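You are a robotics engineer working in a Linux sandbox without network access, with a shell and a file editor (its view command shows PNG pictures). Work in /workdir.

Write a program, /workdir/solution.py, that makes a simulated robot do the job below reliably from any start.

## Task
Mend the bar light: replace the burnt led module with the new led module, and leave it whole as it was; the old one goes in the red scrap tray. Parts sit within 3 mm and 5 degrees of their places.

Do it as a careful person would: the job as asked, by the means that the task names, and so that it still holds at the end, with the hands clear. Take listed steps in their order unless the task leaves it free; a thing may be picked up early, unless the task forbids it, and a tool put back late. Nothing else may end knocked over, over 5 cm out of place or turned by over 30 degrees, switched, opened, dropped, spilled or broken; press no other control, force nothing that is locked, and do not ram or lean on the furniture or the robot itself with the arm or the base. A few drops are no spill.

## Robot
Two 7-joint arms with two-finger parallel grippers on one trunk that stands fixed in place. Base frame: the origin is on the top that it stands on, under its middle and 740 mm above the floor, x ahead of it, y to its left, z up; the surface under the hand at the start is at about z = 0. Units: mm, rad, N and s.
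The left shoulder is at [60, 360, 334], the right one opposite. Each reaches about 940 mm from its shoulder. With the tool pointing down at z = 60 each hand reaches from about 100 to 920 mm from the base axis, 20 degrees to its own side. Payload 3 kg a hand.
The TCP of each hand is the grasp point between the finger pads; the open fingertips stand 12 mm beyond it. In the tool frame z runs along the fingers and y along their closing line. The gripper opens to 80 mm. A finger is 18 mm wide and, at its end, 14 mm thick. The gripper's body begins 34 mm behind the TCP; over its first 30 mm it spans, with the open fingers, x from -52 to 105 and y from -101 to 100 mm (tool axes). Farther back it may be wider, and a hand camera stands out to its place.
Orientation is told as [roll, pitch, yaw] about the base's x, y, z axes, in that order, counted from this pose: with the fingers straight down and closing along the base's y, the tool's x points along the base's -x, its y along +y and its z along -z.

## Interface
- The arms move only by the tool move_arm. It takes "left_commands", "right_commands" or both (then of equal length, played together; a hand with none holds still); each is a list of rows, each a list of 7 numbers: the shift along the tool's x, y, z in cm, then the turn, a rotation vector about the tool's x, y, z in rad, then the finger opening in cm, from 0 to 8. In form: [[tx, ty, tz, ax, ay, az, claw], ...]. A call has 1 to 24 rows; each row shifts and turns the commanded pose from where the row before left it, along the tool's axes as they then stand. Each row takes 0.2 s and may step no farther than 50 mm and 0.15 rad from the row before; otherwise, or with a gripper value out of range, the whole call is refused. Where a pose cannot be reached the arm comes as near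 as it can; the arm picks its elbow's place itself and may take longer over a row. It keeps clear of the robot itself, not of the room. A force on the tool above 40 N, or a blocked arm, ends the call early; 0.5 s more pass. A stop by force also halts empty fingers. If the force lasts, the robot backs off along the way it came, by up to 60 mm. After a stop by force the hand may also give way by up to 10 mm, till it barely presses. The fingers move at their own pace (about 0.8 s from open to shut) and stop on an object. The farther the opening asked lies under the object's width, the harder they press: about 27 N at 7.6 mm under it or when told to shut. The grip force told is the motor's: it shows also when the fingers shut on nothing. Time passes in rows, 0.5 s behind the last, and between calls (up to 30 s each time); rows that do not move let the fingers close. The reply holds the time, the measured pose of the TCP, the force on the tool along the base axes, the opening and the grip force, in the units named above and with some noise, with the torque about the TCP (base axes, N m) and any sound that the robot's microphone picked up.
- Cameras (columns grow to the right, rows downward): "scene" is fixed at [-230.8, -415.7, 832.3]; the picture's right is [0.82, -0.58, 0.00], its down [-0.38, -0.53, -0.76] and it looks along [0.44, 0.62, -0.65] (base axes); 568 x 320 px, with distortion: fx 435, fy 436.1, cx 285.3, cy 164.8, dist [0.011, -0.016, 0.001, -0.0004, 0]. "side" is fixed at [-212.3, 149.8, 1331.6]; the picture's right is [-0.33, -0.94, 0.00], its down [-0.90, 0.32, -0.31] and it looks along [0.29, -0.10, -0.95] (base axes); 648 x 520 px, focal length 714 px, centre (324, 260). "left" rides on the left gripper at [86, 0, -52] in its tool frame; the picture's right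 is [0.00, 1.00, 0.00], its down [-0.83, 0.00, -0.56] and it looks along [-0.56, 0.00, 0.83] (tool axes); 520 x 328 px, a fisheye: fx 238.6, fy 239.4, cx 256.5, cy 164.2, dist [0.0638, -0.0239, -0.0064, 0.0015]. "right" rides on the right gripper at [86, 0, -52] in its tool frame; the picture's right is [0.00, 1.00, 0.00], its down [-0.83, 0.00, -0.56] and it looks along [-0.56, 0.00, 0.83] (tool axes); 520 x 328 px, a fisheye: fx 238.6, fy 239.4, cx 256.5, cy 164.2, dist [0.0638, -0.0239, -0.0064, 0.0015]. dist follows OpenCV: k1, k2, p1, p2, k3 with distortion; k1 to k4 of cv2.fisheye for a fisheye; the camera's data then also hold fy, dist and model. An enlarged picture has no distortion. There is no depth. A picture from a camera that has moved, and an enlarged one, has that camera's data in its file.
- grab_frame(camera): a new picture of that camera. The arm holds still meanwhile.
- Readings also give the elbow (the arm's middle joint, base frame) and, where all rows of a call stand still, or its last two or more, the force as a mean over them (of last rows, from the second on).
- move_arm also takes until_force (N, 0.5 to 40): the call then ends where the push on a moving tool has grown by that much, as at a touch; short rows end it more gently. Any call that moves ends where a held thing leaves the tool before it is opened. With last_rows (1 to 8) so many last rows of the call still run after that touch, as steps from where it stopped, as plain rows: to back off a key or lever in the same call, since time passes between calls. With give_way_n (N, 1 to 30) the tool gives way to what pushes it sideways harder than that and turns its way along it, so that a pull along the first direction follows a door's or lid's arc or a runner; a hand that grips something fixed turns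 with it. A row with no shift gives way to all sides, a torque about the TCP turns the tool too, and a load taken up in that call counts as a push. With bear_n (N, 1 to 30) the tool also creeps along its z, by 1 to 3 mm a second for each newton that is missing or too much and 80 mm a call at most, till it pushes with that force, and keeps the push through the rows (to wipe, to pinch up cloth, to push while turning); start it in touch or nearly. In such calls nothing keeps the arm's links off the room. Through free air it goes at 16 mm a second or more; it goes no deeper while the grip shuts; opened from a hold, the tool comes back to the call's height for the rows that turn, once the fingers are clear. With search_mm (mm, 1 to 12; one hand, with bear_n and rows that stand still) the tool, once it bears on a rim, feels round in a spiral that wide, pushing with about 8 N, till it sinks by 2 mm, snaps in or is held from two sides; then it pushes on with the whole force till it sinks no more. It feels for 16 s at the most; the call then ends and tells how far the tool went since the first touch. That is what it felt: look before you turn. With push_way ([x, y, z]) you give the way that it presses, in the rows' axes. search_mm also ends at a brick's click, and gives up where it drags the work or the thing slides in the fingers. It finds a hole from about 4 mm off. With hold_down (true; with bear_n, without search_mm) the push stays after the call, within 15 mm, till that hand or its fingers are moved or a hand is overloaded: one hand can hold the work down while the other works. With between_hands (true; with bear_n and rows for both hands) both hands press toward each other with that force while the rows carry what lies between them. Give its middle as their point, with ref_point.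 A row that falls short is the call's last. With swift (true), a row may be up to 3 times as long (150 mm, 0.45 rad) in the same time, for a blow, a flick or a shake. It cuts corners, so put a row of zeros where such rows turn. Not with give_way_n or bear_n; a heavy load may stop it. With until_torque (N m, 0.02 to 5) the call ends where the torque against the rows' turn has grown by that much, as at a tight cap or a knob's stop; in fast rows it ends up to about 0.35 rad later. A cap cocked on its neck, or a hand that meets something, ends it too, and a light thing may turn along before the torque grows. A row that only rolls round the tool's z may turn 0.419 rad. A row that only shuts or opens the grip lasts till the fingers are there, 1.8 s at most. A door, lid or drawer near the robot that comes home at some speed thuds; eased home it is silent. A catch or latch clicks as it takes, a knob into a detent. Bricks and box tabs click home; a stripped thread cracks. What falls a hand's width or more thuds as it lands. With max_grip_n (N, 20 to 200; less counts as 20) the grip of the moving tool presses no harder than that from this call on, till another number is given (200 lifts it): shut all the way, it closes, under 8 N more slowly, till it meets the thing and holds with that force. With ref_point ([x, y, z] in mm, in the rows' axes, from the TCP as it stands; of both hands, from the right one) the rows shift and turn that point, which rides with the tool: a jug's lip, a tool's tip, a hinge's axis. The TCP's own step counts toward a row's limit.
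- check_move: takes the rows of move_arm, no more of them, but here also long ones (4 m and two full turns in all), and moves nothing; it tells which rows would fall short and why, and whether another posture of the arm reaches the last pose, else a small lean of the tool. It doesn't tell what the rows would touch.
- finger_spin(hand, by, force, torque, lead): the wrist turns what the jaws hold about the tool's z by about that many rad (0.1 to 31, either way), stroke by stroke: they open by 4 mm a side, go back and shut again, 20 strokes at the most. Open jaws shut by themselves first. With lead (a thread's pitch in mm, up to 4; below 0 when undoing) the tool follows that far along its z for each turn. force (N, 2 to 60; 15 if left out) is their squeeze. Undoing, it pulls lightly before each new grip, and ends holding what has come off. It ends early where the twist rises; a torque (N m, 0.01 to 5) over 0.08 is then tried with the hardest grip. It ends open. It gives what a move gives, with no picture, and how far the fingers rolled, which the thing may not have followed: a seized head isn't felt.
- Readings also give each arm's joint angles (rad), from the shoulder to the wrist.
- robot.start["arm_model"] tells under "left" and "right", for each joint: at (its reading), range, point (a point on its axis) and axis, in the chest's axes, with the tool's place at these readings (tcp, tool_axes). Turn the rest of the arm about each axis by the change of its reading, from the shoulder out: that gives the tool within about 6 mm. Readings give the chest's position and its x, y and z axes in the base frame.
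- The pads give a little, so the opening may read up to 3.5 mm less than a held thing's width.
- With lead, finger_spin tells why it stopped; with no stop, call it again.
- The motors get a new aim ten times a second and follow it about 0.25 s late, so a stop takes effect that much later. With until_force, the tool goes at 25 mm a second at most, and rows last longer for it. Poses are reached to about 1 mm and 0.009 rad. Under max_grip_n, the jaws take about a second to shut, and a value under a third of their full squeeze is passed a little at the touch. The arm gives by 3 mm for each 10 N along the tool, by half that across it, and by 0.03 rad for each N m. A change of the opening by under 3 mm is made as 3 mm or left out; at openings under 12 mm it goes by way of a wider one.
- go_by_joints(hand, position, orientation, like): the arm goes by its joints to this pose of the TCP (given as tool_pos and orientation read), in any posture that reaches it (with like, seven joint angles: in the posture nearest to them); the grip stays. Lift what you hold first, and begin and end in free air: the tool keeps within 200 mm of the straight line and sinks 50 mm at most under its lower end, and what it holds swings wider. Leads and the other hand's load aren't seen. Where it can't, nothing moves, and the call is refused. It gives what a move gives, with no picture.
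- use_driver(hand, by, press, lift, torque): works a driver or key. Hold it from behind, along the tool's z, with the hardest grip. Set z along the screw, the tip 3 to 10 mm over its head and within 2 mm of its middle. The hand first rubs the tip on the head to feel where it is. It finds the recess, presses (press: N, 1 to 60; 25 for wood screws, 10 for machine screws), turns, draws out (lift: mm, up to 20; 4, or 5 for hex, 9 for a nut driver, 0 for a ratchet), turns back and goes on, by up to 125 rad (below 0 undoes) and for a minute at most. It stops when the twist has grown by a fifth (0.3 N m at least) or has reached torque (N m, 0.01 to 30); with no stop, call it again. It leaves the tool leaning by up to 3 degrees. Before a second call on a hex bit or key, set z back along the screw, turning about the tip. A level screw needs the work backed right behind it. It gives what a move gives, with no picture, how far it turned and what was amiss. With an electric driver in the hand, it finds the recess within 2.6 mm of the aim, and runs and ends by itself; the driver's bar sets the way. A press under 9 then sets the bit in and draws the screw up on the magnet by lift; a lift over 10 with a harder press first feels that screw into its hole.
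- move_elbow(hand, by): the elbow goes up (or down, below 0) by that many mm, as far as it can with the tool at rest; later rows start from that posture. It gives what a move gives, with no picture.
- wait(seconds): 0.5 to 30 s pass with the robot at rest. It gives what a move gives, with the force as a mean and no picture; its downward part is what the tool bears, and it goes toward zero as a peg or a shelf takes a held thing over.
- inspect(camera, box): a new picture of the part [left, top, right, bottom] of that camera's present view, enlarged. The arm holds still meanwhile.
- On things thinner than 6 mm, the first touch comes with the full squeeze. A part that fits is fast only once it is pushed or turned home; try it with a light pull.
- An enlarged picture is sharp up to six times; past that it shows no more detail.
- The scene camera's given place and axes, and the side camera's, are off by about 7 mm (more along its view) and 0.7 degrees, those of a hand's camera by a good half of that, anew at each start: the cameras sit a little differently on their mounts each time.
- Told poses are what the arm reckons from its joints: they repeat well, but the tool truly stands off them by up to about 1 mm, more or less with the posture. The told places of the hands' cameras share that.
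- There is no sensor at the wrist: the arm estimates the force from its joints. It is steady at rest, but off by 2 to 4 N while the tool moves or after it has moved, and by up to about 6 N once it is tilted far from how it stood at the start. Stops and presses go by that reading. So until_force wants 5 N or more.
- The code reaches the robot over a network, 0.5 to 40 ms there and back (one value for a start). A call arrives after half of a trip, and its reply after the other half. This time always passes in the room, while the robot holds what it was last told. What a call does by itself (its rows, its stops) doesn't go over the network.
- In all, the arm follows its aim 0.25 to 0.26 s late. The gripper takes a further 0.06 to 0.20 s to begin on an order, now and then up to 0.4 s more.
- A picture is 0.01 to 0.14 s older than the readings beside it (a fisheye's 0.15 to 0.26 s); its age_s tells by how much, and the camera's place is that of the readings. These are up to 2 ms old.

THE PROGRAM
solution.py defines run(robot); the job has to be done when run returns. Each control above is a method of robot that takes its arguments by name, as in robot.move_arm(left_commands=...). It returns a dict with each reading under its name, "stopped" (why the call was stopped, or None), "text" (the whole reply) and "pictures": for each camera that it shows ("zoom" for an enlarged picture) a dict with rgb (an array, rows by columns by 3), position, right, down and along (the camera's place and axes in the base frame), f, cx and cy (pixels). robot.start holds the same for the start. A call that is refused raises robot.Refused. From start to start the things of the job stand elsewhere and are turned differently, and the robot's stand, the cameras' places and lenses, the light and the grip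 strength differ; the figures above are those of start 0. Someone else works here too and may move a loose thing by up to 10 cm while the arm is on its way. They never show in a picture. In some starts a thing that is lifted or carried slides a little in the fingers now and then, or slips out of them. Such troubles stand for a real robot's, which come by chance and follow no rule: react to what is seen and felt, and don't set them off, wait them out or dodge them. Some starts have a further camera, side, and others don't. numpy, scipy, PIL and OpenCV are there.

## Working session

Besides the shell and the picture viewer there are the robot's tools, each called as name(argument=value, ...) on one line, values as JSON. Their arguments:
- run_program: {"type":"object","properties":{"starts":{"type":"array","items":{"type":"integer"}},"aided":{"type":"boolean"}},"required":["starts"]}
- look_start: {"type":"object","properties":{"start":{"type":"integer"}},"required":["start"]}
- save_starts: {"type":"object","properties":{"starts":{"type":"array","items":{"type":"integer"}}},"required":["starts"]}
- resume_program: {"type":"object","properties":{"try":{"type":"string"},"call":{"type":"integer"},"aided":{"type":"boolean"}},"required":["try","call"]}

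Start 0 reads:
t: 0.0
left_tool_pos: [460.8, 338.8, 294.1]
left_orientation: [0.0, 0.0, 0.002]
left_ft_force: [0.0, 0.0, 0.0]
left_torque: [0.0, 0.0, 0.0]
left_opening: 80.1
left_grasp_force: 0.0
left_joint angles: [0.017, -0.4, 0.035, 2.59, 0.016, 0.949, 0.04]
left_elbow: [13.1, 358.1, 657.0]
right_tool_pos: [396.4, -108.5, 249.9]
right_orientation: [0.0, 0.0, 0.0]
right_ft_force: [0.0, 0.0, 0.0]
right_torque: [0.0, 0.0, 0.0]
right_opening: 80.1
right_grasp_force: 0.1
right_joint angles: [0.489, -0.271, 0.155, 2.595, 0.056, 0.815, 0.6]
right_elbow: [49.0, -352.1, 660.1]
chest position: [-0.2, -0.0, 333.9]
chest axes: [[1.0, 0.0004, 0.0], [-0.0004, 1.0, 0.0], [0.0, 0.0, 1.0]]
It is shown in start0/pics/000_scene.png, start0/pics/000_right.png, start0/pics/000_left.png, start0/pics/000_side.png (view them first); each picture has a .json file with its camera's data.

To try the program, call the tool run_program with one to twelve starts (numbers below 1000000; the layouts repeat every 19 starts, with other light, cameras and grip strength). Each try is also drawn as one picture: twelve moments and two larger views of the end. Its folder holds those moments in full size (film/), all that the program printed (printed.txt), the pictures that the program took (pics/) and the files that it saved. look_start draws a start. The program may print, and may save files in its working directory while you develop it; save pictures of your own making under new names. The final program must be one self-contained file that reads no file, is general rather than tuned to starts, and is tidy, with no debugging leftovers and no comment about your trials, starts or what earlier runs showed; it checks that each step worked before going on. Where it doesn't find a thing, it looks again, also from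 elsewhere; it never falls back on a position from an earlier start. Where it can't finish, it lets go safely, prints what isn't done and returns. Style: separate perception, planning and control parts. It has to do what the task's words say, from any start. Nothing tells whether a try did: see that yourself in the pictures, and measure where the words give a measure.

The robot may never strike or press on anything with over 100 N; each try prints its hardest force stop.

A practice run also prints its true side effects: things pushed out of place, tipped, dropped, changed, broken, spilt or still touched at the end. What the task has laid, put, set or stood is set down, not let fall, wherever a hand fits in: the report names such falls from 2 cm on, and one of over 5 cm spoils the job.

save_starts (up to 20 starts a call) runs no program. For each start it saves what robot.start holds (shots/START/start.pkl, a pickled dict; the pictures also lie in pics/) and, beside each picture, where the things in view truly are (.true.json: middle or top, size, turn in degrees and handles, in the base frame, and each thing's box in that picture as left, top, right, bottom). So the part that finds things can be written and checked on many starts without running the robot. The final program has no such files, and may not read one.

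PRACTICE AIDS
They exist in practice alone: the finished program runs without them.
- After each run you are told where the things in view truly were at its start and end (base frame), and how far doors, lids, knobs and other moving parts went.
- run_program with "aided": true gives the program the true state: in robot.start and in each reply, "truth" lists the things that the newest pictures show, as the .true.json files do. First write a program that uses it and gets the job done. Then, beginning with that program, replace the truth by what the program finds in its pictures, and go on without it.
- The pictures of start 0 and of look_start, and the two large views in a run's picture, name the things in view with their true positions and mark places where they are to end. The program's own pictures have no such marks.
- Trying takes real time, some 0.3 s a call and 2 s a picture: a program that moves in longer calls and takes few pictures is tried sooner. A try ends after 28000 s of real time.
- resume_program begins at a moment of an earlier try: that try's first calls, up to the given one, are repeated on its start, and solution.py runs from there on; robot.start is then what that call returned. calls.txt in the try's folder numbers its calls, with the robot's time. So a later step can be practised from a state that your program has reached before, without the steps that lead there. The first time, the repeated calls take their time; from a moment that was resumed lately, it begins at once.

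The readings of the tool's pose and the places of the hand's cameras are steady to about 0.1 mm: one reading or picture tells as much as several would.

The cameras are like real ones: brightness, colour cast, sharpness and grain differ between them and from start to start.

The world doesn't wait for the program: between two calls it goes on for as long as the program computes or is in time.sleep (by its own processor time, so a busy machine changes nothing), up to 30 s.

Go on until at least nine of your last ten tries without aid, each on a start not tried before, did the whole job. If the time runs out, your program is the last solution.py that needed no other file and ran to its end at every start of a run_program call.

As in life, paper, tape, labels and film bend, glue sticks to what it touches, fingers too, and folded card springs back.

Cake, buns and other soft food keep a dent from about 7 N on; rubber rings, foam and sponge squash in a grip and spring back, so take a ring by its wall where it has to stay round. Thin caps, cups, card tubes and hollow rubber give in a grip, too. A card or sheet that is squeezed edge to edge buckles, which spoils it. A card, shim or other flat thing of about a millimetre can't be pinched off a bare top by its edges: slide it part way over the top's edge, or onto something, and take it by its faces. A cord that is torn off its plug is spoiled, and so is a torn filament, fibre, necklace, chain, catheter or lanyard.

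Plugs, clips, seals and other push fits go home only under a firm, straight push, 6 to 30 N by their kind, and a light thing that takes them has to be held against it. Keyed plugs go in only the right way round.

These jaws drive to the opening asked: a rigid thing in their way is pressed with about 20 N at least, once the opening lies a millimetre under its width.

```bash
cd /workdir; ls -laR . | head -50; cat start0/pics/*.json; python3 -c "import cv2, numpy, scipy; print(cv2.__version__, numpy.__version__, scipy.__version__)"; nproc; free -g
```

```text
.:
total 16
drwxr-xr-x  4 agent agent 4096 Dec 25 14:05 .
drwxr-xr-x 22 root  root  4096 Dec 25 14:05 ..
drwxr-xr-x  2 agent agent 4096 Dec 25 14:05 pics
drwxr-xr-x  3 agent agent 4096 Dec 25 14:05 start0

./pics:
total 8
drwxr-xr-x 2 agent agent 4096 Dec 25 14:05 .
drwxr-xr-x 4 agent agent 4096 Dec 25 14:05 ..

./start0:
total 12
drwxr-xr-x 3 agent agent 4096 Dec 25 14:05 .
drwxr-xr-x 4 agent agent 4096 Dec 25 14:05 ..
drwxr-xr-x 2 agent agent 4096 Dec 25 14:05 pics

./start0/pics:
total 1248
drwxr-xr-x 2 agent agent   4096 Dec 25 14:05 .
drwxr-xr-x 3 agent agent   4096 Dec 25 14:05 ..
-rw-r--r-- 1 agent agent    262 Jan  1  1970 000_left.json
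-rw-r--r-- 1 agent agent 258637 Jan  1  1970 000_left.png
-rw-r--r-- 1 agent agent    270 Jan  1  1970 000_right.json
-rw-r--r-- 1 agent agent 256084 Jan  1  1970 000_right.png
-rw-r--r-- 1 agent agent    273 Jan  1  1970 000_scene.json
-rw-r--r-- 1 agent agent 284350 Jan  1  1970 000_scene.png
-rw-r--r-- 1 agent agent    197 Jan  1  1970 000_side.json
-rw-r--r-- 1 agent agent 445846 Jan  1  1970 000_side.png
{"position": [375.1, 338.9, 345.4], "right": [-0.0002, 1.0, 0.0003], "down": [0.827, 0.0, 0.5621], "along": [0.5622, 0.0004, -0.827], "f": 238.6, "cx": 256.5, "cy": 164.2, "fy": 239.4, "dist": [0.0638, -0.0239, -0.0064, 0.0015], "model": "fisheye", "age_s": 0.2}{"position": [309.8, -107.7, 303.8], "right": [0.0006, 1.0, 0.0007], "down": [0.8267, -0.0009, 0.5627], "along": [0.5627, 0.0001, -0.8267], "f": 238.6, "cx": 256.5, "cy": 164.2, "fy": 239.4, "dist": [0.0638, -0.0239, -0.0064, 0.0015], "model": "fisheye", "age_s": 0.215}{"position": [-230.8, -415.7, 832.3], "right": [0.8161, -0.5778, 0.0], "down": [-0.3759, -0.5309, -0.7595], "along": [0.4389, 0.6199, -0.6505], "f": 435.0, "cx": 285.3, "cy": 164.8, "fy": 436.1, "dist": [0.011, -0.016, 0.001, -0.0004, 0], "model": "radial", "age_s": 0.103}{"position": [-212.3, 149.8, 1331.6], "right": [-0.3349, -0.9423, 0.0], "down": [-0.895, 0.3181, -0.3126], "along": [0.2946, -0.1047, -0.9499], "f": 714.3, "cx": 324.0, "cy": 260.0, "age_s": 0.104}4.12.0 2.3.5 1.16.1
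2
               total        used        free      shared  buff/cache   available
Mem:               3           0           3           0           0           3
Swap:              0           0           0
```

View /workdir/start0/pics/000_scene.png

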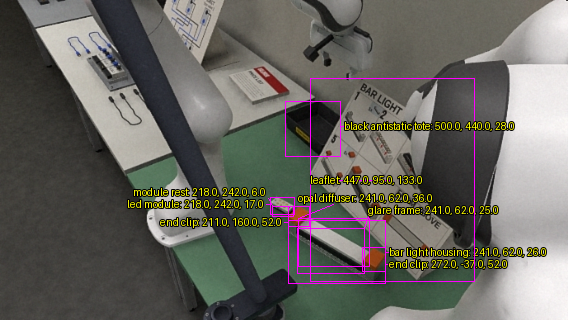

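View /workdir/start0/pics/000_right.png

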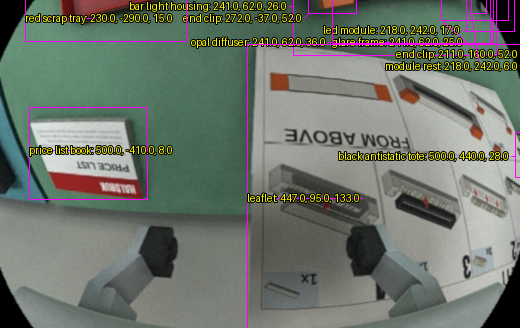

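View /workdir/start0/pics/000_left.png

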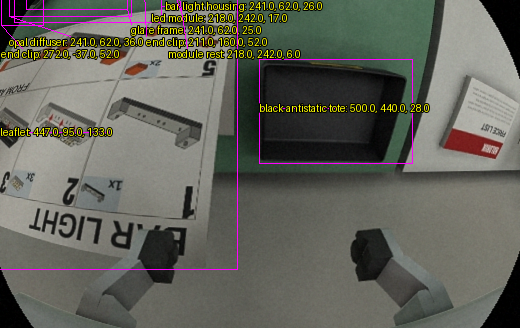

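View /workdir/start0/pics/000_side.png

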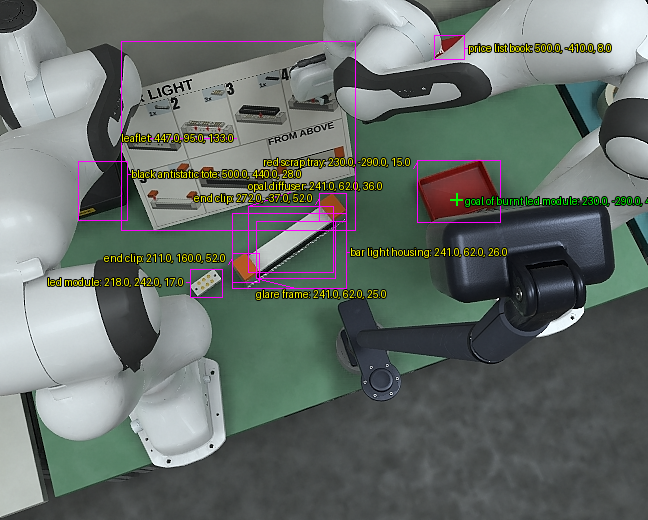

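save_starts(starts=[0,1,2,3,4,5,6,7,8,9,10,11,12,13,14,15,16,17,18])

```text
shots/0: start.pkl, pics/000_scene.true.json, pics/000_right.true.json, pics/000_left.true.json, pics/000_side.true.json
shots/1: start.pkl, pics/000_scene.true.json, pics/000_right.true.json, pics/000_left.true.json, pics/000_side.true.json
shots/2: start.pkl, pics/000_scene.true.json, pics/000_right.true.json, pics/000_left.true.json, pics/000_side.true.json
shots/3: start.pkl, pics/000_scene.true.json, pics/000_right.true.json, pics/000_left.true.json, pics/000_side.true.json
shots/4: start.pkl, pics/000_scene.true.json, pics/000_right.true.json, pics/000_left.true.json, pics/000_side.true.json
shots/5: start.pkl, pics/000_scene.true.json, pics/000_right.true.json, pics/000_left.true.json, pics/000_side.true.json
shots/6: start.pkl, pics/000_scene.true.json, pics/000_right.true.json, pics/000_left.true.json, pics/000_side.true.json
shots/7: start.pkl, pics/000_scene.true.json, pics/000_right.true.json, pics/000_left.true.json, pics/000_side.true.json
shots/8: start.pkl, pics/000_scene.true.json, pics/000_right.true.json, pics/000_left.true.json, pics/000_side.true.json
shots/9: start.pkl, pics/000_scene.true.json, pics/000_right.true.json, pics/000_left.true.json, pics/000_side.true.json
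shots/10: start.pkl, pics/000_scene.true.json, pics/000_right.true.json, pics/000_left.true.json, pics/000_side.true.json
shots/11: start.pkl, pics/000_scene.true.json, pics/000_right.true.json, pics/000_left.true.json, pics/000_side.true.json
shots/12: start.pkl, pics/000_scene.true.json, pics/000_right.true.json, pics/000_left.true.json, pics/000_side.true.json
shots/13: start.pkl, pics/000_scene.true.json, pics/000_right.true.json, pics/000_left.true.json, pics/000_side.true.json
shots/14: start.pkl, pics/000_scene.true.json, pics/000_right.true.json, pics/000_left.true.json, pics/000_side.true.json
shots/15: start.pkl, pics/000_scene.true.json, pics/000_right.true.json, pics/000_left.true.json, pics/000_side.true.json
shots/16: start.pkl, pics/000_scene.true.json, pics/000_right.true.json, pics/000_left.true.json, pics/000_side.true.json
shots/17: start.pkl, pics/000_scene.true.json, pics/000_right.true.json, pics/000_left.true.json, pics/000_side.true.json
shots/18: start.pkl, pics/000_scene.true.json, pics/000_right.true.json, pics/000_left.true.json, pics/000_side.true.json
```

```bash
cd /workdir; ls -R shots/0 shots/1; cat shots/0/pics/000_side.true.json; echo; cat shots/0/pics/000_scene.true.json; python3 -c "
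import pickle
s=pickle.load(open('shots/0/start.pkl','rb'))
for k,v in s.items():
    if k=='pictures':
        for c,p in v.items():
            print(c,{a:(b.shape if hasattr(b,'shape') else b) for a,b in p.items()})
    else: print(k,':',v)
"
```

```text
shots/0:
pics
start.pkl

shots/0/pics:
000_left.json
000_left.png
000_left.true.json
000_right.json
000_right.png
000_right.true.json
000_scene.json
000_scene.png
000_scene.true.json
000_side.json
000_side.png
000_side.true.json

shots/1:
pics
start.pkl

shots/1/pics:
000_left.json
000_left.png
000_left.true.json
000_right.json
000_right.png
000_right.true.json
000_scene.json
000_scene.png
000_scene.true.json
000_side.json
000_side.png
000_side.true.json
{"time_s": 0.0, "things": [{"name": "bar light housing", "centre": [241.0, 62.0, 26.0], "size": [238.0, 44.0, 52.0], "yaw": -73.0, "tilt": 0, "foot_top_z": [0.0, 52.0], "box": [232, 213, 346, 288]}, {"name": "led module", "centre": [218.0, 242.0, 17.0], "size": [56.0, 26.0, 10.0], "yaw": -71.0, "tilt": 0, "foot_top_z": [12.0, 22.0], "box": [190, 269, 222, 297]}, {"name": "glare frame", "centre": [241.0, 62.0, 25.0], "size": [186.0, 44.0, 18.0], "yaw": -73.0, "tilt": 0, "foot_top_z": [16.0, 34.0], "box": [256, 221, 335, 278]}, {"name": "opal diffuser", "centre": [241.0, 62.0, 36.0], "size": [186.0, 38.0, 16.0], "yaw": -73.0, "tilt": 0, "foot_top_z": [28.0, 44.0], "box": [248, 206, 333, 272]}, {"name": "end clip", "centre": [211.0, 160.0, 52.0], "size": [32.0, 44.0, 15.0], "yaw": -73.0, "tilt": 0, "foot_top_z": [44.0, 59.0], "box": [232, 253, 259, 282]}, {"name": "end clip", "centre": [272.0, -37.0, 52.0], "size": [32.0, 44.0, 15.0], "yaw": -73.0, "tilt": 0, "foot_top_z": [44.0, 59.0], "box": [319, 193, 346, 221]}, {"name": "scrap", "top": [230.0, -290.0, 4.0], "size":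 [134.0, 94.0], "yaw": -90.0}, {"name": "leaflet", "centre": [447.0, 95.0, 133.0], "size": [420.0, 193.0, 265.0], "yaw": -93.0, "tilt": 0, "foot_top_z": [0.0, 265.0], "box": [121, 41, 355, 230]}, {"name": "black antistatic tote", "centre": [500.0, 440.0, 28.0], "size": [200.0, 140.0, 55.0], "yaw": -91.0, "tilt": 0, "foot_top_z": [0.0, 55.0], "box": [78, 161, 127, 220]}, {"name": "red scrap tray", "centre": [230.0, -290.0, 15.0], "size": [140.0, 100.0, 30.0], "yaw": -90.0, "tilt": 0, "foot_top_z": [0.0, 30.0], "box": [417, 160, 500, 222]}, {"name": "module rest", "centre": [218.0, 242.0, 6.0], "size": [20.0, 52.0, 12.0], "yaw": 19.0, "tilt": 0, "foot_top_z": [0.0, 12.0]}, {"name": "price list book", "centre": [500.0, -410.0, 8.0], "size": [210.0, 148.0, 16.0], "yaw": -94.0, "tilt": 0, "foot_top_z": [0.0, 16.0], "box": [434, 35, 464, 59]}]}
{"time_s": 0.0, "things": [{"name": "bar light housing", "centre": [241.0, 62.0, 26.0], "size": [238.0, 44.0, 52.0], "yaw": -73.0, "tilt": 0, "foot_top_z": [0.0, 52.0], "box": [288, 220, 385, 283]}, {"name": "led module", "centre": [218.0, 242.0, 17.0], "size": [56.0, 26.0, 10.0], "yaw": -71.0, "tilt": 0, "foot_top_z": [12.0, 22.0], "box": [270, 197, 294, 214]}, {"name": "glare frame", "centre": [241.0, 62.0, 25.0], "size": [186.0, 44.0, 18.0], "yaw": -73.0, "tilt": 0, "foot_top_z": [16.0, 34.0], "box": [297, 228, 364, 273]}, {"name": "opal diffuser", "centre": [241.0, 62.0, 36.0], "size": [186.0, 38.0, 16.0], "yaw": -73.0, "tilt": 0, "foot_top_z": [28.0, 44.0], "box": [298, 218, 369, 266]}, {"name": "end clip", "centre": [211.0, 160.0, 52.0], "size": [32.0, 44.0, 15.0], "yaw": -73.0, "tilt": 0, "foot_top_z": [44.0, 59.0], "box": [288, 206, 309, 226]}, {"name": "end clip", "centre": [272.0, -37.0, 52.0], "size": [32.0, 44.0, 15.0], "yaw":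 -73.0, "tilt": 0, "foot_top_z": [44.0, 59.0], "box": [362, 247, 385, 271]}, {"name": "scrap", "top": [230.0, -290.0, 4.0], "size": [134.0, 94.0], "yaw": -90.0}, {"name": "leaflet", "centre": [447.0, 95.0, 133.0], "size": [420.0, 193.0, 265.0], "yaw": -93.0, "tilt": 0, "foot_top_z": [0.0, 265.0], "box": [310, 78, 474, 281]}, {"name": "black antistatic tote", "centre": [500.0, 440.0, 28.0], "size": [200.0, 140.0, 55.0], "yaw": -91.0, "tilt": 0, "foot_top_z": [0.0, 55.0], "box": [285, 101, 340, 156]}, {"name": "red scrap tray", "centre": [230.0, -290.0, 15.0], "size": [140.0, 100.0, 30.0], "yaw": -90.0, "tilt": 0, "foot_top_z": [0.0, 30.0]}, {"name": "module rest", "centre": [218.0, 242.0, 6.0], "size": [20.0, 52.0, 12.0], "yaw": 19.0, "tilt": 0, "foot_top_z": [0.0, 12.0], "box": [272, 206, 293, 216]}, {"name": "price list book", "centre": [500.0, -410.0, 8.0], "size": [210.0, 148.0, 16.0], "yaw": -94.0, "tilt": 0, "foot_top_z": [0.0, 16.0]}]}stopped : None
text : t: 0.0
left_tool_pos: [460.8, 338.8, 294.1]
left_orientation: [0.0, 0.0, 0.002]
left_ft_force: [0.0, 0.0, 0.0]
left_torque: [0.0, 0.0, 0.0]
left_opening: 80.1
left_grasp_force: 0.0
left_joint angles: [0.017, -0.4, 0.035, 2.59, 0.016, 0.949, 0.04]
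left_elbow: [13.1, 358.1, 657.0]
right_tool_pos: [396.4, -108.5, 249.9]
right_orientation: [0.0, 0.0, 0.0]
right_ft_force: [0.0, 0.0, 0.0]
right_torque: [0.0, 0.0, 0.0]
right_opening: 80.1
right_grasp_force: 0.1
right_joint angles: [0.489, -0.271, 0.155, 2.595, 0.056, 0.815, 0.6]
right_elbow: [49.0, -352.1, 660.1]
chest position: [-0.2, -0.0, 333.9]
chest axes: [[1.0, 0.0004, 0.0], [-0.0004, 1.0, 0.0], [0.0, 0.0, 1.0]]
t : 0.0
left_tool_pos : [460.8, 338.8, 294.1]
left_orientation : [0.0, 0.0, 0.002]
left_ft_force : [0.0, 0.0, 0.0]
left_torque : [0.0, 0.0, 0.0]
left_opening : 80.1
left_grasp_force : 0.0
left_joint angles : [0.017, -0.4, 0.035, 2.59, 0.016, 0.949, 0.04]
left_elbow : [13.1, 358.1, 657.0]
right_tool_pos : [396.4, -108.5, 249.9]
right_orientation : [0.0, 0.0, 0.0]
right_ft_force : [0.0, 0.0, 0.0]
right_torque : [0.0, 0.0, 0.0]
right_opening : 80.1
right_grasp_force : 0.1
right_joint angles : [0.489, -0.271, 0.155, 2.595, 0.056, 0.815, 0.6]
right_elbow : [49.0, -352.1, 660.1]
chest position : [-0.2, -0.0, 333.9]
chest axes : [[1.0, 0.0004, 0.0], [-0.0004, 1.0, 0.0], [0.0, 0.0, 1.0]]
scene {'position': (3,), 'right': (3,), 'down': (3,), 'along': (3,), 'f': 435.0, 'cx': 285.3, 'cy': 164.8, 'fy': 436.1, 'dist': (5,), 'model': 'radial', 'age_s': 0.103, 'rgb': (320, 568, 3)}
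right {'position': (3,), 'right': (3,), 'down': (3,), 'along': (3,), 'f': 238.6, 'cx': 256.5, 'cy': 164.2, 'fy': 239.4, 'dist': (4,), 'model': 'fisheye', 'age_s': 0.215, 'rgb': (328, 520, 3)}
left {'position': (3,), 'right': (3,), 'down': (3,), 'along': (3,), 'f': 238.6, 'cx': 256.5, 'cy': 164.2, 'fy': 239.4, 'dist': (4,), 'model': 'fisheye', 'age_s': 0.2, 'rgb': (328, 520, 3)}
side {'position': (3,), 'right': (3,), 'down': (3,), 'along': (3,), 'f': 714.3, 'cx': 324.0, 'cy': 260.0, 'age_s': 0.104, 'rgb': (520, 648, 3)}
arm_model : {'left': {'at': [0.01798, -0.39951, 0.03456, 2.59042, 0.01658, 0.95033, 0.04084], 'range': [[-2.86234, 2.86234], [-1.72788, 1.72788], [-2.86234, 2.86234], [0.10472, 3.03687], [-2.86234, 2.86234], [-0.57596, 3.12414], [-3.64774, 2.07694]], 'point': [[60.0, 360.0, 0.0], [60.0, 360.0, 0.0], [-62.9, 362.2, 291.1], [13.0, 358.0, 323.2], [373.1, 342.1, 167.1], [373.1, 342.1, 167.1], [461.0, 338.6, 60.1]], 'axis': [[0.0, 0.0, -1.0], [0.018, 0.9998, 0.0], [0.3889, -0.007, -0.9212], [0.0498, 0.9987, 0.0134], [-0.813, 0.0327, 0.5813], [0.0402, 0.9992, -0.0001], [-0.0002, 0.0001, 1.0]], 'slides': [False, False, False, False, False, False, False], 'tcp': [461.0, 338.6, -39.9], 'tool_axes': [[-1.0, -0.0008, -0.0002], [-0.0008, 1.0, -0.0001], [0.0002, -0.0001, -1.0]]}, 'right': {'at': [0.48922, -0.27105, 0.15464, 2.59513, 0.05655, 0.81455, 0.5997], 'range': [[-2.86234, 2.86234], [-1.72788, 1.72788], [-2.86234, 2.86234], [0.10472, 3.03687], [-2.86234, 2.86234], [-0.57596, 3.12414], [-3.64774, 2.07694]], 'point': [[60.0, -360.0, 0.0], [60.0, -360.0, 0.0], [-14.7, -399.8, 304.5], [48.7, -351.6, 326.3], [323.4, -158.2, 122.9], [323.4, -158.2, 122.9], [396.1, -108.5, 16.0]], 'axis': [[0.0, 0.0, 1.0], [-0.47, 0.8827, 0.0], [-0.2363, -0.1258, 0.9635], [-0.5954, 0.8024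, -0.0412], [0.6009, 0.4106, -0.6858], [-0.5643, 0.8255, -0.0001], [0.0005, 0.0002, -1.0]], 'slides': [False, False, False, False, False, False, False], 'tcp': [396.2, -108.5, -84.0], 'tool_axes': [[-1.0, 0.0, -0.0004], [0.0, 1.0, 0.0002], [0.0005, 0.0002, -1.0]]}}
```

```bash
cd /workdir; cat > tools_list.py <<'E'
import json,pickle,glob,sys
import numpy as np
for s in sorted(map(int,[p.split('/')[1] for p in glob.glob('shots/*')])):
    st=pickle.load(open(f'shots/{s}/start.pkl','rb'))
    th={}
    for f in glob.glob(f'shots/{s}/pics/*.true.json'):
        for t in json.load(open(f))['things']:
            th[(t['name'],tuple(t.get('centre',t.get('top'))))]=t
    print('==',s,list(st['pictures']),'L',st['left_tool_pos'],st['left_orientation'],'R',st['right_tool_pos'],st['right_orientation'],'chest',st['chest position'], st['pictures']['scene']['position'], st['pictures']['scene']['rgb'].shape, st['pictures']['left']['rgb'].shape)
    for k in sorted(th):
        t=th[k]
        print('   ',t['name'],k[1],t['size'],t['yaw'],t.get('tilt'))
E
python3 tools_list.py
```

```text
== 0 ['scene', 'right', 'left', 'side'] L [460.8, 338.8, 294.1] [0.0, 0.0, 0.002] R [396.4, -108.5, 249.9] [0.0, 0.0, 0.0] chest [-0.2, -0.0, 333.9] [-230.8 -415.7  832.3] (320, 568, 3) (328, 520, 3)
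    bar light housing (241.0, 62.0, 26.0) [238.0, 44.0, 52.0] -73.0 0
    black antistatic tote (500.0, 440.0, 28.0) [200.0, 140.0, 55.0] -91.0 0
    end clip (211.0, 160.0, 52.0) [32.0, 44.0, 15.0] -73.0 0
    end clip (272.0, -37.0, 52.0) [32.0, 44.0, 15.0] -73.0 0
    glare frame (241.0, 62.0, 25.0) [186.0, 44.0, 18.0] -73.0 0
    leaflet (447.0, 95.0, 133.0) [420.0, 193.0, 265.0] -93.0 0
    led module (218.0, 242.0, 17.0) [56.0, 26.0, 10.0] -71.0 0
    module rest (218.0, 242.0, 6.0) [20.0, 52.0, 12.0] 19.0 0
    opal diffuser (241.0, 62.0, 36.0) [186.0, 38.0, 16.0] -73.0 0
    price list book (500.0, -410.0, 8.0) [210.0, 148.0, 16.0] -94.0 0
    red scrap tray (230.0, -290.0, 15.0) [140.0, 100.0, 30.0] -90.0 0
    scrap (230.0, -290.0, 4.0) [134.0, 94.0] -90.0 None
== 1 ['scene', 'right', 'left', 'side'] L [594.9, -7.8, 281.6] [0.0, 0.0, 0.002] R [354.8, -541.6, 287.9] [0.0, 0.0, 0.002] chest [-0.0, 0.2, 334.1] [ 300.7 -970.1  656.5] (320, 568, 3) (328, 520, 3)
    bar light housing (159.0, -108.0, 26.0) [238.0, 44.0, 52.0] -45.0 0
    black antistatic tote (500.0, 340.0, 28.0) [200.0, 140.0, 55.0] -91.0 0
    cream tape roll (300.0, -800.0, 24.0) [108.0, 108.0, 48.0] -90.0 0
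    end clip (85.0, -36.0, 52.0) [32.0, 44.0, 15.0] -45.0 0
    end clip (232.0, -181.0, 52.0) [32.0, 44.0, 15.0] -45.0 0
    glare frame (159.0, -108.0, 25.0) [186.0, 44.0, 18.0] -45.0 0
    leaflet (447.0, -38.0, 133.0) [420.0, 193.0, 265.0] -103.0 0
    led module (143.0, 205.0, 17.0) [56.0, 26.0, 10.0] -75.0 0
    opal diffuser (159.0, -108.0, 36.0) [186.0, 38.0, 16.0] -45.0 0
    price list book (500.0, -510.0, 8.0) [210.0, 148.0, 16.0] -94.0 0
    red scrap tray (230.0, -390.0, 15.0) [140.0, 100.0, 30.0] -90.0 0
    scrap (230.0, -390.0, 4.0) [134.0, 94.0] -90.0 None
== 2 ['scene', 'right', 'left', 'side'] L [486.3, 333.7, 295.1] [0.0, 0.0, 0.0] R [553.4, -87.1, 340.3] [0.0, 0.0, 0.0] chest [0.0, 0.2, 333.8] [-100.9  -10.   880.4] (320, 568, 3) (328, 520, 3)
    bar light housing (125.0, 30.0, 26.0) [238.0, 44.0, 52.0] -82.0 0
    black antistatic tote (500.0, 390.0, 28.0) [200.0, 140.0, 55.0] -91.0 0
    end clip (110.0, 132.0, 52.0) [32.0, 44.0, 15.0] -82.0 0
    end clip (140.0, -72.0, 52.0) [32.0, 44.0, 15.0] -82.0 0
    glare frame (125.0, 30.0, 25.0) [186.0, 44.0, 18.0] -82.0 0
    leaflet (470.0, -99.0, 133.0) [420.0, 193.0, 265.0] -92.0 0
    led module (242.0, 227.0, 17.0) [56.0, 26.0, 10.0] -105.0 0
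    module rest (242.0, 227.0, 6.0) [20.0, 52.0, 12.0] -15.0 0
    opal diffuser (125.0, 30.0, 36.0) [186.0, 38.0, 16.0] -82.0 0
    scrap (148.0, -196.0, 4.0) [134.0, 94.0] -177.0 None
== 3 ['scene', 'right', 'left', 'side'] L [553.1, 86.7, 324.3] [0.0, -0.002, 0.0] R [424.1, -365.5, 348.3] [0.0, -0.002, 0.0] chest [0.0, -0.1, 334.2] [334.  661.8 694.4] (320, 568, 3) (328, 520, 3)
    bar light housing (118.0, -89.0, 26.0) [238.0, 44.0, 52.0] -95.0 0
    end clip (110.0, -192.0, 52.0) [32.0, 44.0, 15.0] -95.0 0
    end clip (127.0, 13.0, 52.0) [32.0, 44.0, 15.0] -95.0 0
    glare frame (118.0, -89.0, 25.0) [186.0, 44.0, 18.0] -95.0 0
    leaflet (472.0, -46.0, 133.0) [420.0, 193.0, 265.0] -80.0 0
    led module (243.0, 271.0, 17.0) [56.0, 26.0, 10.0] -64.0 0
    opal diffuser (118.0, -89.0, 36.0) [186.0, 38.0, 16.0] -95.0 0
    price list book (500.0, -410.0, 8.0) [210.0, 148.0, 16.0] -94.0 0
    red scrap tray (230.0, -290.0, 15.0) [140.0, 100.0, 30.0] -90.0 0
    scrap (230.0, -290.0, 4.0) [134.0, 94.0] -90.0 None
== 4 ['scene', 'right', 'left', 'side'] L [482.0, 468.1, 285.7] [0.0, 0.0, 0.0] R [484.7, -20.8, 293.0] [0.0, 0.0, 0.0] chest [-0.1, -0.0, 333.7] [-255.9 -430.4  781.8] (320, 568, 3) (328, 520, 3)
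    bar light housing (190.0, 89.0, 26.0) [238.0, 44.0, 52.0] -123.0 0
    black antistatic tote (500.0, 440.0, 28.0) [200.0, 140.0, 55.0] -91.0 0
    end clip (135.0, 2.0, 52.0) [32.0, 44.0, 15.0] -123.0 0
    end clip (246.0, 176.0, 52.0) [32.0, 44.0, 15.0] -123.0 0
    glare frame (190.0, 89.0, 25.0) [186.0, 44.0, 18.0] -123.0 0
    leaflet (446.0, 107.0, 133.0) [420.0, 193.0, 265.0] -95.0 0
    led module (262.0, 250.0, 17.0) [56.0, 26.0, 10.0] -97.0 0
    module rest (262.0, 250.0, 6.0) [20.0, 52.0, 12.0] -7.0 0
    opal diffuser (190.0, 89.0, 36.0) [186.0, 38.0, 16.0] -123.0 0
    price list book (500.0, 810.0, 8.0) [210.0, 148.0, 16.0] -96.0 0
    scrap (125.0, -173.0, 4.0) [134.0, 94.0] -158.0 None
== 5 ['scene', 'right', 'left', 'side'] L [544.1, 131.8, 268.4] [0.0, -0.001, 0.0] R [492.4, -301.8, 248.8] [0.0, 0.0, 0.0] chest [-0.1, -0.1, 334.0] [-105.4  368.8  821.8] (320, 568, 3) (328, 520, 3)
    bar light housing (209.0, -60.0, 26.0) [238.0, 44.0, 52.0] -83.0 0
    black antistatic tote (500.0, 440.0, 28.0) [200.0, 140.0, 55.0] -91.0 0
    end clip (197.0, 42.0, 52.0) [32.0, 44.0, 15.0] -83.0 0
    end clip (222.0, -163.0, 52.0) [32.0, 44.0, 15.0] -83.0 0
    glare frame (209.0, -60.0, 25.0) [186.0, 44.0, 18.0] -83.0 0
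    leaflet (427.0, 25.0, 133.0) [420.0, 193.0, 265.0] -94.0 0
    led module (240.0, 233.0, 17.0) [56.0, 26.0, 10.0] -51.0 0
    opal diffuser (209.0, -60.0, 36.0) [186.0, 38.0, 16.0] -83.0 0
    price list book (500.0, -410.0, 8.0) [210.0, 148.0, 16.0] -94.0 0
    red scrap tray (230.0, -290.0, 15.0) [140.0, 100.0, 30.0] -90.0 0
    scrap (230.0, -290.0, 4.0) [134.0, 94.0] -90.0 None
== 6 ['scene', 'right', 'left', 'side'] L [382.0, 552.5, 305.8] [0.0, 0.0, 0.0] R [485.4, 12.9, 265.8] [0.0, 0.0, 0.0] chest [0.1, -0.1, 334.0] [-103.9   18.1  879.6] (320, 568, 3) (328, 520, 3)
    bar light housing (159.0, 179.0, 26.0) [238.0, 44.0, 52.0] -136.0 0
    black antistatic tote (500.0, 540.0, 28.0) [200.0, 140.0, 55.0] -91.0 0
    end clip (85.0, 107.0, 52.0) [32.0, 44.0, 15.0] -136.0 0
    end clip (232.0, 251.0, 52.0) [32.0, 44.0, 15.0] -136.0 0
    glare frame (159.0, 179.0, 25.0) [186.0, 44.0, 18.0] -136.0 0
    leaflet (456.0, 48.0, 133.0) [420.0, 193.0, 265.0] -88.0 0
    led module (281.0, 372.0, 17.0) [56.0, 26.0, 10.0] -65.0 0
    module rest (281.0, 372.0, 6.0) [20.0, 52.0, 12.0] 25.0 0
    opal diffuser (159.0, 179.0, 36.0) [186.0, 38.0, 16.0] -136.0 0
    price list book (500.0, -310.0, 8.0) [210.0, 148.0, 16.0] -94.0 0
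    red scrap tray (225.0, -39.0, 15.0) [140.0, 100.0, 30.0] 137.0 0
    scrap (225.0, -39.0, 4.0) [134.0, 94.0] 137.0 None
== 7 ['scene', 'right', 'left', 'side'] L [536.8, -44.5, 311.3] [0.0, 0.0, 0.002] R [442.9, -467.5, 352.4] [0.0, 0.0, 0.001] chest [0.1, -0.1, 334.2] [-107.2  -20.9  878.1] (320, 568, 3) (328, 520, 3)
    bar light housing (199.0, -102.0, 26.0) [238.0, 44.0, 52.0] -107.0 0
    end clip (170.0, -200.0, 52.0) [32.0, 44.0, 15.0] -107.0 0
    end clip (229.0, -3.0, 52.0) [32.0, 44.0, 15.0] -107.0 0
    glare frame (199.0, -102.0, 25.0) [186.0, 44.0, 18.0] -107.0 0
    leaflet (466.0, 0.0, 133.0) [420.0, 193.0, 265.0] -98.0 0
    led module (124.0, 148.0, 17.0) [56.0, 26.0, 10.0] -118.0 0
    opal diffuser (199.0, -102.0, 36.0) [186.0, 38.0, 16.0] -107.0 0
    price list book (500.0, -510.0, 8.0) [210.0, 148.0, 16.0] -94.0 0
    red scrap tray (230.0, -390.0, 15.0) [140.0, 100.0, 30.0] -90.0 0
    scrap (230.0, -390.0, 4.0) [134.0, 94.0] -90.0 None
== 8 ['scene', 'right', 'left', 'side'] L [568.0, 291.6, 299.4] [0.0, 0.0, 0.0] R [575.8, -235.0, 349.4] [0.0, 0.002, -0.002] chest [-0.1, 0.0, 333.9] [465.  685.8 732.5] (320, 568, 3) (328, 520, 3)
    bar light housing (142.0, 20.0, 26.0) [238.0, 44.0, 52.0] -59.0 0
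    black antistatic tote (500.0, 440.0, 28.0) [200.0, 140.0, 55.0] -91.0 0
    end clip (88.0, 108.0, 52.0) [32.0, 44.0, 15.0] -59.0 0
    end clip (195.0, -68.0, 52.0) [32.0, 44.0, 15.0] -59.0 0
    glare frame (142.0, 20.0, 25.0) [186.0, 44.0, 18.0] -59.0 0
    leaflet (447.0, -16.0, 133.0) [420.0, 193.0, 265.0] -95.0 0
    led module (270.0, 117.0, 17.0) [56.0, 26.0, 10.0] -73.0 0
    opal diffuser (142.0, 20.0, 36.0) [186.0, 38.0, 16.0] -59.0 0
    price list book (500.0, -410.0, 8.0) [210.0, 148.0, 16.0] -94.0 0
    scrap (230.0, -290.0, 4.0) [134.0, 94.0] -90.0 None
== 9 ['scene', 'right', 'left', 'side'] L [423.9, 467.4, 352.5] [0.0, 0.0, 0.0] R [551.9, 96.3, 302.0] [0.002, 0.0, 0.0] chest [0.2, -0.0, 334.0] [-236.1 -400.3  763.5] (320, 568, 3) (328, 520, 3)
    bar light housing (125.0, 126.0, 26.0) [238.0, 44.0, 52.0] -95.0 0
    black antistatic tote (500.0, 540.0, 28.0) [200.0, 140.0, 55.0] -91.0 0
    end clip (115.0, 23.0, 52.0) [32.0, 44.0, 15.0] -95.0 0
    end clip (135.0, 228.0, 52.0) [32.0, 44.0, 15.0] -95.0 0
    glare frame (125.0, 126.0, 25.0) [186.0, 44.0, 18.0] -95.0 0
    leaflet (473.0, 84.0, 133.0) [420.0, 193.0, 265.0] -101.0 0
    led module (241.0, 245.0, 17.0) [56.0, 26.0, 10.0] -120.0 0
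    opal diffuser (125.0, 126.0, 36.0) [186.0, 38.0, 16.0] -95.0 0
    scrap (230.0, -190.0, 4.0) [134.0, 94.0] -90.0 None
== 10 ['scene', 'right', 'left', 'side'] L [544.0, 331.1, 299.0] [0.002, 0.002, -0.003] R [584.8, -141.5, 294.8] [0.0, 0.0, 0.0] chest [0.1, -0.1, 333.9] [ 358.3 -639.5  808.5] (320, 568, 3) (328, 520, 3)
    bar light housing (154.0, 13.0, 26.0) [238.0, 44.0, 52.0] -106.0 0
    black antistatic tote (500.0, 490.0, 28.0) [200.0, 140.0, 55.0] -91.0 0
    end clip (126.0, -86.0, 52.0) [32.0, 44.0, 15.0] -106.0 0
    end clip (182.0, 112.0, 52.0) [32.0, 44.0, 15.0] -106.0 0
    glare frame (154.0, 13.0, 25.0) [186.0, 44.0, 18.0] -106.0 0
    leaflet (486.0, 5.0, 133.0) [420.0, 193.0, 265.0] -92.0 0
    led module (97.0, 228.0, 17.0) [56.0, 26.0, 10.0] -53.0 0
    opal diffuser (154.0, 13.0, 36.0) [186.0, 38.0, 16.0] -106.0 0
    price list book (500.0, -360.0, 8.0) [210.0, 148.0, 16.0] -94.0 0
    scrap (230.0, -240.0, 4.0) [134.0, 94.0] -90.0 None
== 11 ['scene', 'right', 'left', 'side'] L [558.6, 44.5, 295.4] [0.0, -0.001, -0.003] R [503.7, -444.6, 269.8] [0.0, 0.0, 0.0] chest [0.1, 0.0, 333.8] [-106.   -20.2  878.6] (320, 568, 3) (328, 520, 3)
    bar light housing (194.0, -51.0, 26.0) [238.0, 44.0, 52.0] -159.0 0
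    black antistatic tote (500.0, 390.0, 28.0) [200.0, 140.0, 55.0] -91.0 0
    cream tape roll (300.0, -750.0, 24.0) [108.0, 108.0, 48.0] -90.0 0
    end clip (98.0, -88.0, 52.0) [32.0, 44.0, 15.0] -159.0 0
    end clip (290.0, -14.0, 52.0) [32.0, 44.0, 15.0] -159.0 0
    glare frame (194.0, -51.0, 25.0) [186.0, 44.0, 18.0] -159.0 0
    leaflet (458.0, 23.0, 133.0) [420.0, 193.0, 265.0] -94.0 0
    led module (269.0, 101.0, 17.0) [56.0, 26.0, 10.0] -98.0 0
    module rest (269.0, 101.0, 6.0) [20.0, 52.0, 12.0] -8.0 0
    opal diffuser (194.0, -51.0, 36.0) [186.0, 38.0, 16.0] -159.0 0
    price list book (500.0, -460.0, 8.0) [210.0, 148.0, 16.0] -94.0 0
    red scrap tray (230.0, -340.0, 15.0) [140.0, 100.0, 30.0] -90.0 0
    scrap (230.0, -340.0, 4.0) [134.0, 94.0] -90.0 None
== 12 ['scene', 'right', 'left', 'side'] L [358.7, 464.6, 345.2] [0.0, -0.003, 0.0] R [566.9, 99.4, 312.8] [0.0, -0.001, 0.0] chest [-0.1, -0.1, 333.9] [ 393.8 -517.2  736.1] (320, 568, 3) (328, 520, 3)
    bar light housing (293.0, 253.0, 26.0) [238.0, 44.0, 52.0] -88.0 0
    black antistatic tote (500.0, 440.0, 28.0) [200.0, 140.0, 55.0] -91.0 0
    end clip (289.0, 356.0, 52.0) [32.0, 44.0, 15.0] -88.0 0
    end clip (297.0, 150.0, 52.0) [32.0, 44.0, 15.0] -88.0 0
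    glare frame (293.0, 253.0, 25.0) [186.0, 44.0, 18.0] -88.0 0
    leaflet (479.0, -6.0, 133.0) [420.0, 193.0, 265.0] -93.0 0
    led module (126.0, 129.0, 17.0) [56.0, 26.0, 10.0] -72.0 0
    opal diffuser (293.0, 253.0, 36.0) [186.0, 38.0, 16.0] -88.0 0
    scrap (189.0, -175.0, 4.0) [134.0, 94.0] 88.0 None
== 13 ['scene', 'right', 'left', 'side'] L [462.1, 147.3, 347.7] [0.002, 0.0, -0.002] R [435.0, -214.7, 342.6] [-0.002, 0.0, 0.002] chest [0.0, -0.1, 333.9] [-538.6 -739.4  780.6] (320, 568, 3) (328, 520, 3)
    bar light housing (152.0, -48.0, 26.0) [238.0, 44.0, 52.0] -109.0 0
    black antistatic tote (500.0, 440.0, 28.0) [200.0, 140.0, 55.0] -91.0 0
    end clip (119.0, -145.0, 52.0) [32.0, 44.0, 15.0] -109.0 0
    end clip (186.0, 49.0, 52.0) [32.0, 44.0, 15.0] -109.0 0
    glare frame (152.0, -48.0, 25.0) [186.0, 44.0, 18.0] -109.0 0
    leaflet (379.0, 101.0, 133.0) [420.0, 193.0, 265.0] -90.0 0
    led module (214.0, 252.0, 17.0) [56.0, 26.0, 10.0] -82.0 0
    module rest (214.0, 252.0, 6.0) [20.0, 52.0, 12.0] 8.0 0
    opal diffuser (152.0, -48.0, 36.0) [186.0, 38.0, 16.0] -109.0 0
    price list book (500.0, -410.0, 8.0) [210.0, 148.0, 16.0] -94.0 0
    red scrap tray (230.0, -290.0, 15.0) [140.0, 100.0, 30.0] -90.0 0
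    scrap (230.0, -290.0, 4.0) [134.0, 94.0] -90.0 None
== 14 ['scene', 'right', 'left', 'side'] L [389.4, 374.6, 243.2] [0.0, 0.001, 0.002] R [485.4, 13.4, 287.5] [0.002, 0.0, 0.0] chest [0.0, -0.0, 334.1] [-393.4  392.6  712.4] (320, 568, 3) (328, 520, 3)
    bar light housing (133.0, 63.0, 26.0) [238.0, 44.0, 52.0] -80.0 0
    black antistatic tote (500.0, 390.0, 28.0) [200.0, 140.0, 55.0] -91.0 0
    end clip (115.0, 164.0, 52.0) [32.0, 44.0, 15.0] -80.0 0
    end clip (150.0, -39.0, 52.0) [32.0, 44.0, 15.0] -80.0 0
    glare frame (133.0, 63.0, 25.0) [186.0, 44.0, 18.0] -80.0 0
    leaflet (439.0, 41.0, 133.0) [420.0, 193.0, 265.0] -76.0 0
    led module (243.0, 159.0, 17.0) [56.0, 26.0, 10.0] -80.0 0
    module rest (243.0, 159.0, 6.0) [20.0, 52.0, 12.0] 10.0 0
    opal diffuser (133.0, 63.0, 36.0) [186.0, 38.0, 16.0] -80.0 0
    scrap (163.0, -197.0, 4.0) [134.0, 94.0] -53.0 None
== 15 ['scene', 'right', 'left', 'side'] L [390.5, 542.6, 320.3] [0.0, 0.0, 0.0] R [556.4, 60.8, 349.4] [0.0, 0.0, 0.0] chest [-0.2, 0.0, 333.8] [-172.7 -331.9  818.7] (320, 568, 3) (328, 520, 3)
    bar light housing (145.0, 143.0, 26.0) [238.0, 44.0, 52.0] -101.0 0
    black antistatic tote (500.0, 440.0, 28.0) [200.0, 140.0, 55.0] -91.0 0
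    end clip (125.0, 42.0, 52.0) [32.0, 44.0, 15.0] -101.0 0
    end clip (165.0, 244.0, 52.0) [32.0, 44.0, 15.0] -101.0 0
    glare frame (145.0, 143.0, 25.0) [186.0, 44.0, 18.0] -101.0 0
    leaflet (417.0, 100.0, 133.0) [420.0, 193.0, 265.0] -88.0 0
    led module (267.0, 173.0, 17.0) [56.0, 26.0, 10.0] -80.0 0
    opal diffuser (145.0, 143.0, 36.0) [186.0, 38.0, 16.0] -101.0 0
    price list book (500.0, 810.0, 8.0) [210.0, 148.0, 16.0] -96.0 0
    scrap (185.0, -164.0, 4.0) [134.0, 94.0] 123.0 None
== 16 ['scene', 'right', 'left', 'side'] L [380.7, 553.7, 324.3] [0.002, -0.002, -0.002] R [485.1, 20.0, 273.3] [0.0, 0.0, 0.001] chest [0.1, 0.0, 334.0] [-182.7 -418.8  822.4] (320, 568, 3) (328, 520, 3)
    bar light housing (137.0, 116.0, 26.0) [238.0, 44.0, 52.0] -64.0 0
    black antistatic tote (500.0, 540.0, 28.0) [200.0, 140.0, 55.0] -91.0 0
    end clip (92.0, 209.0, 52.0) [32.0, 44.0, 15.0] -64.0 0
    end clip (183.0, 23.0, 52.0) [32.0, 44.0, 15.0] -64.0 0
    glare frame (137.0, 116.0, 25.0) [186.0, 44.0, 18.0] -64.0 0
    leaflet (399.0, 153.0, 133.0) [420.0, 193.0, 265.0] -96.0 0
    led module (210.0, 294.0, 17.0) [56.0, 26.0, 10.0] -65.0 0
    module rest (210.0, 294.0, 6.0) [20.0, 52.0, 12.0] 25.0 0
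    opal diffuser (137.0, 116.0, 36.0) [186.0, 38.0, 16.0] -64.0 0
    price list book (500.0, -310.0, 8.0) [210.0, 148.0, 16.0] -94.0 0
    red scrap tray (230.0, -190.0, 15.0) [140.0, 100.0, 30.0] -90.0 0
    scrap (230.0, -190.0, 4.0) [134.0, 94.0] -90.0 None
== 17 ['scene', 'right', 'left', 'side'] L [532.0, 172.9, 342.3] [0.0, 0.0, 0.0] R [517.1, -350.1, 346.4] [0.0, -0.002, 0.002] chest [-0.0, 0.0, 333.8] [ 396.7 -714.1  757.2] (320, 568, 3) (328, 520, 3)
    bar light housing (142.0, -57.0, 26.0) [238.0, 44.0, 52.0] -114.0 0
    black antistatic tote (500.0, 440.0, 28.0) [200.0, 140.0, 55.0] -91.0 0
    end clip (101.0, -151.0, 52.0) [32.0, 44.0, 15.0] -114.0 0
    end clip (184.0, 37.0, 52.0) [32.0, 44.0, 15.0] -114.0 0
    glare frame (142.0, -57.0, 25.0) [186.0, 44.0, 18.0] -114.0 0
    leaflet (483.0, 75.0, 133.0) [420.0, 193.0, 265.0] -81.0 0
    led module (280.0, 273.0, 17.0) [56.0, 26.0, 10.0] -92.0 0
    module rest (280.0, 273.0, 6.0) [20.0, 52.0, 12.0] -2.0 0
    opal diffuser (142.0, -57.0, 36.0) [186.0, 38.0, 16.0] -114.0 0
    price list book (500.0, -410.0, 8.0) [210.0, 148.0, 16.0] -94.0 0
    red scrap tray (230.0, -290.0, 15.0) [140.0, 100.0, 30.0] -90.0 0
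    scrap (230.0, -290.0, 4.0) [134.0, 94.0] -90.0 None
== 18 ['scene', 'right', 'left', 'side'] L [483.6, 466.2, 288.2] [-0.002, -0.004, 0.002] R [551.5, -26.0, 280.5] [0.0, 0.0, -0.002] chest [-0.1, 0.1, 334.0] [-340.1 -281.   758.5] (320, 568, 3) (328, 520, 3)
    bar light housing (180.0, 36.0, 26.0) [238.0, 44.0, 52.0] -72.0 0
    black antistatic tote (500.0, 440.0, 28.0) [200.0, 140.0, 55.0] -91.0 0
    end clip (148.0, 134.0, 52.0) [32.0, 44.0, 15.0] -72.0 0
    end clip (212.0, -62.0, 52.0) [32.0, 44.0, 15.0] -72.0 0
    glare frame (180.0, 36.0, 25.0) [186.0, 44.0, 18.0] -72.0 0
    leaflet (437.0, -19.0, 133.0) [420.0, 193.0, 265.0] -100.0 0
    led module (138.0, 233.0, 17.0) [56.0, 26.0, 10.0] -85.0 0
    opal diffuser (180.0, 36.0, 36.0) [186.0, 38.0, 16.0] -72.0 0
    price list book (500.0, 810.0, 8.0) [210.0, 148.0, 16.0] -96.0 0
    scrap (177.0, -172.0, 4.0) [134.0, 94.0] -24.0 None
```

```bash
cd /workdir; cat > montage.py <<'E'
import pickle,sys,cv2,numpy as np
def mont(ims,cols):
    h=max(i.shape[0] for i in ims); w=max(i.shape[1] for i in ims)
    rows=(len(ims)+cols-1)//cols
    M=np.zeros((h*rows,w*cols,3),np.uint8)
    for k,i in enumerate(ims):
        M[(k//cols)*h:(k//cols)*h+i.shape[0],(k%cols)*w:(k%cols)*w+i.shape[1]]=i
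    return M
if __name__=='__main__':
    cam=sys.argv[1]; out=sys.argv[2]; cols=int(sys.argv[3])
    ims=[]
    for s in sys.argv[4:]:
        st=pickle.load(open(f'shots/{s}/start.pkl','rb'))
        if cam not in st['pictures']: continue
        im=st['pictures'][cam]['rgb'][:,:,::-1].copy()
        cv2.putText(im,s,(5,20),0,0.7,(0,255,255),2)
        ims.append(im)
    cv2.imwrite(out,mont(ims,cols))
E
mkdir -p v; python3 montage.py side v/side_a.png 3 0 1 2 3 4 5; python3 montage.py scene v/scene_a.png 3 0 1 2 3 4 5 6 7 8 9 10 11
```

```text
(no output)
```

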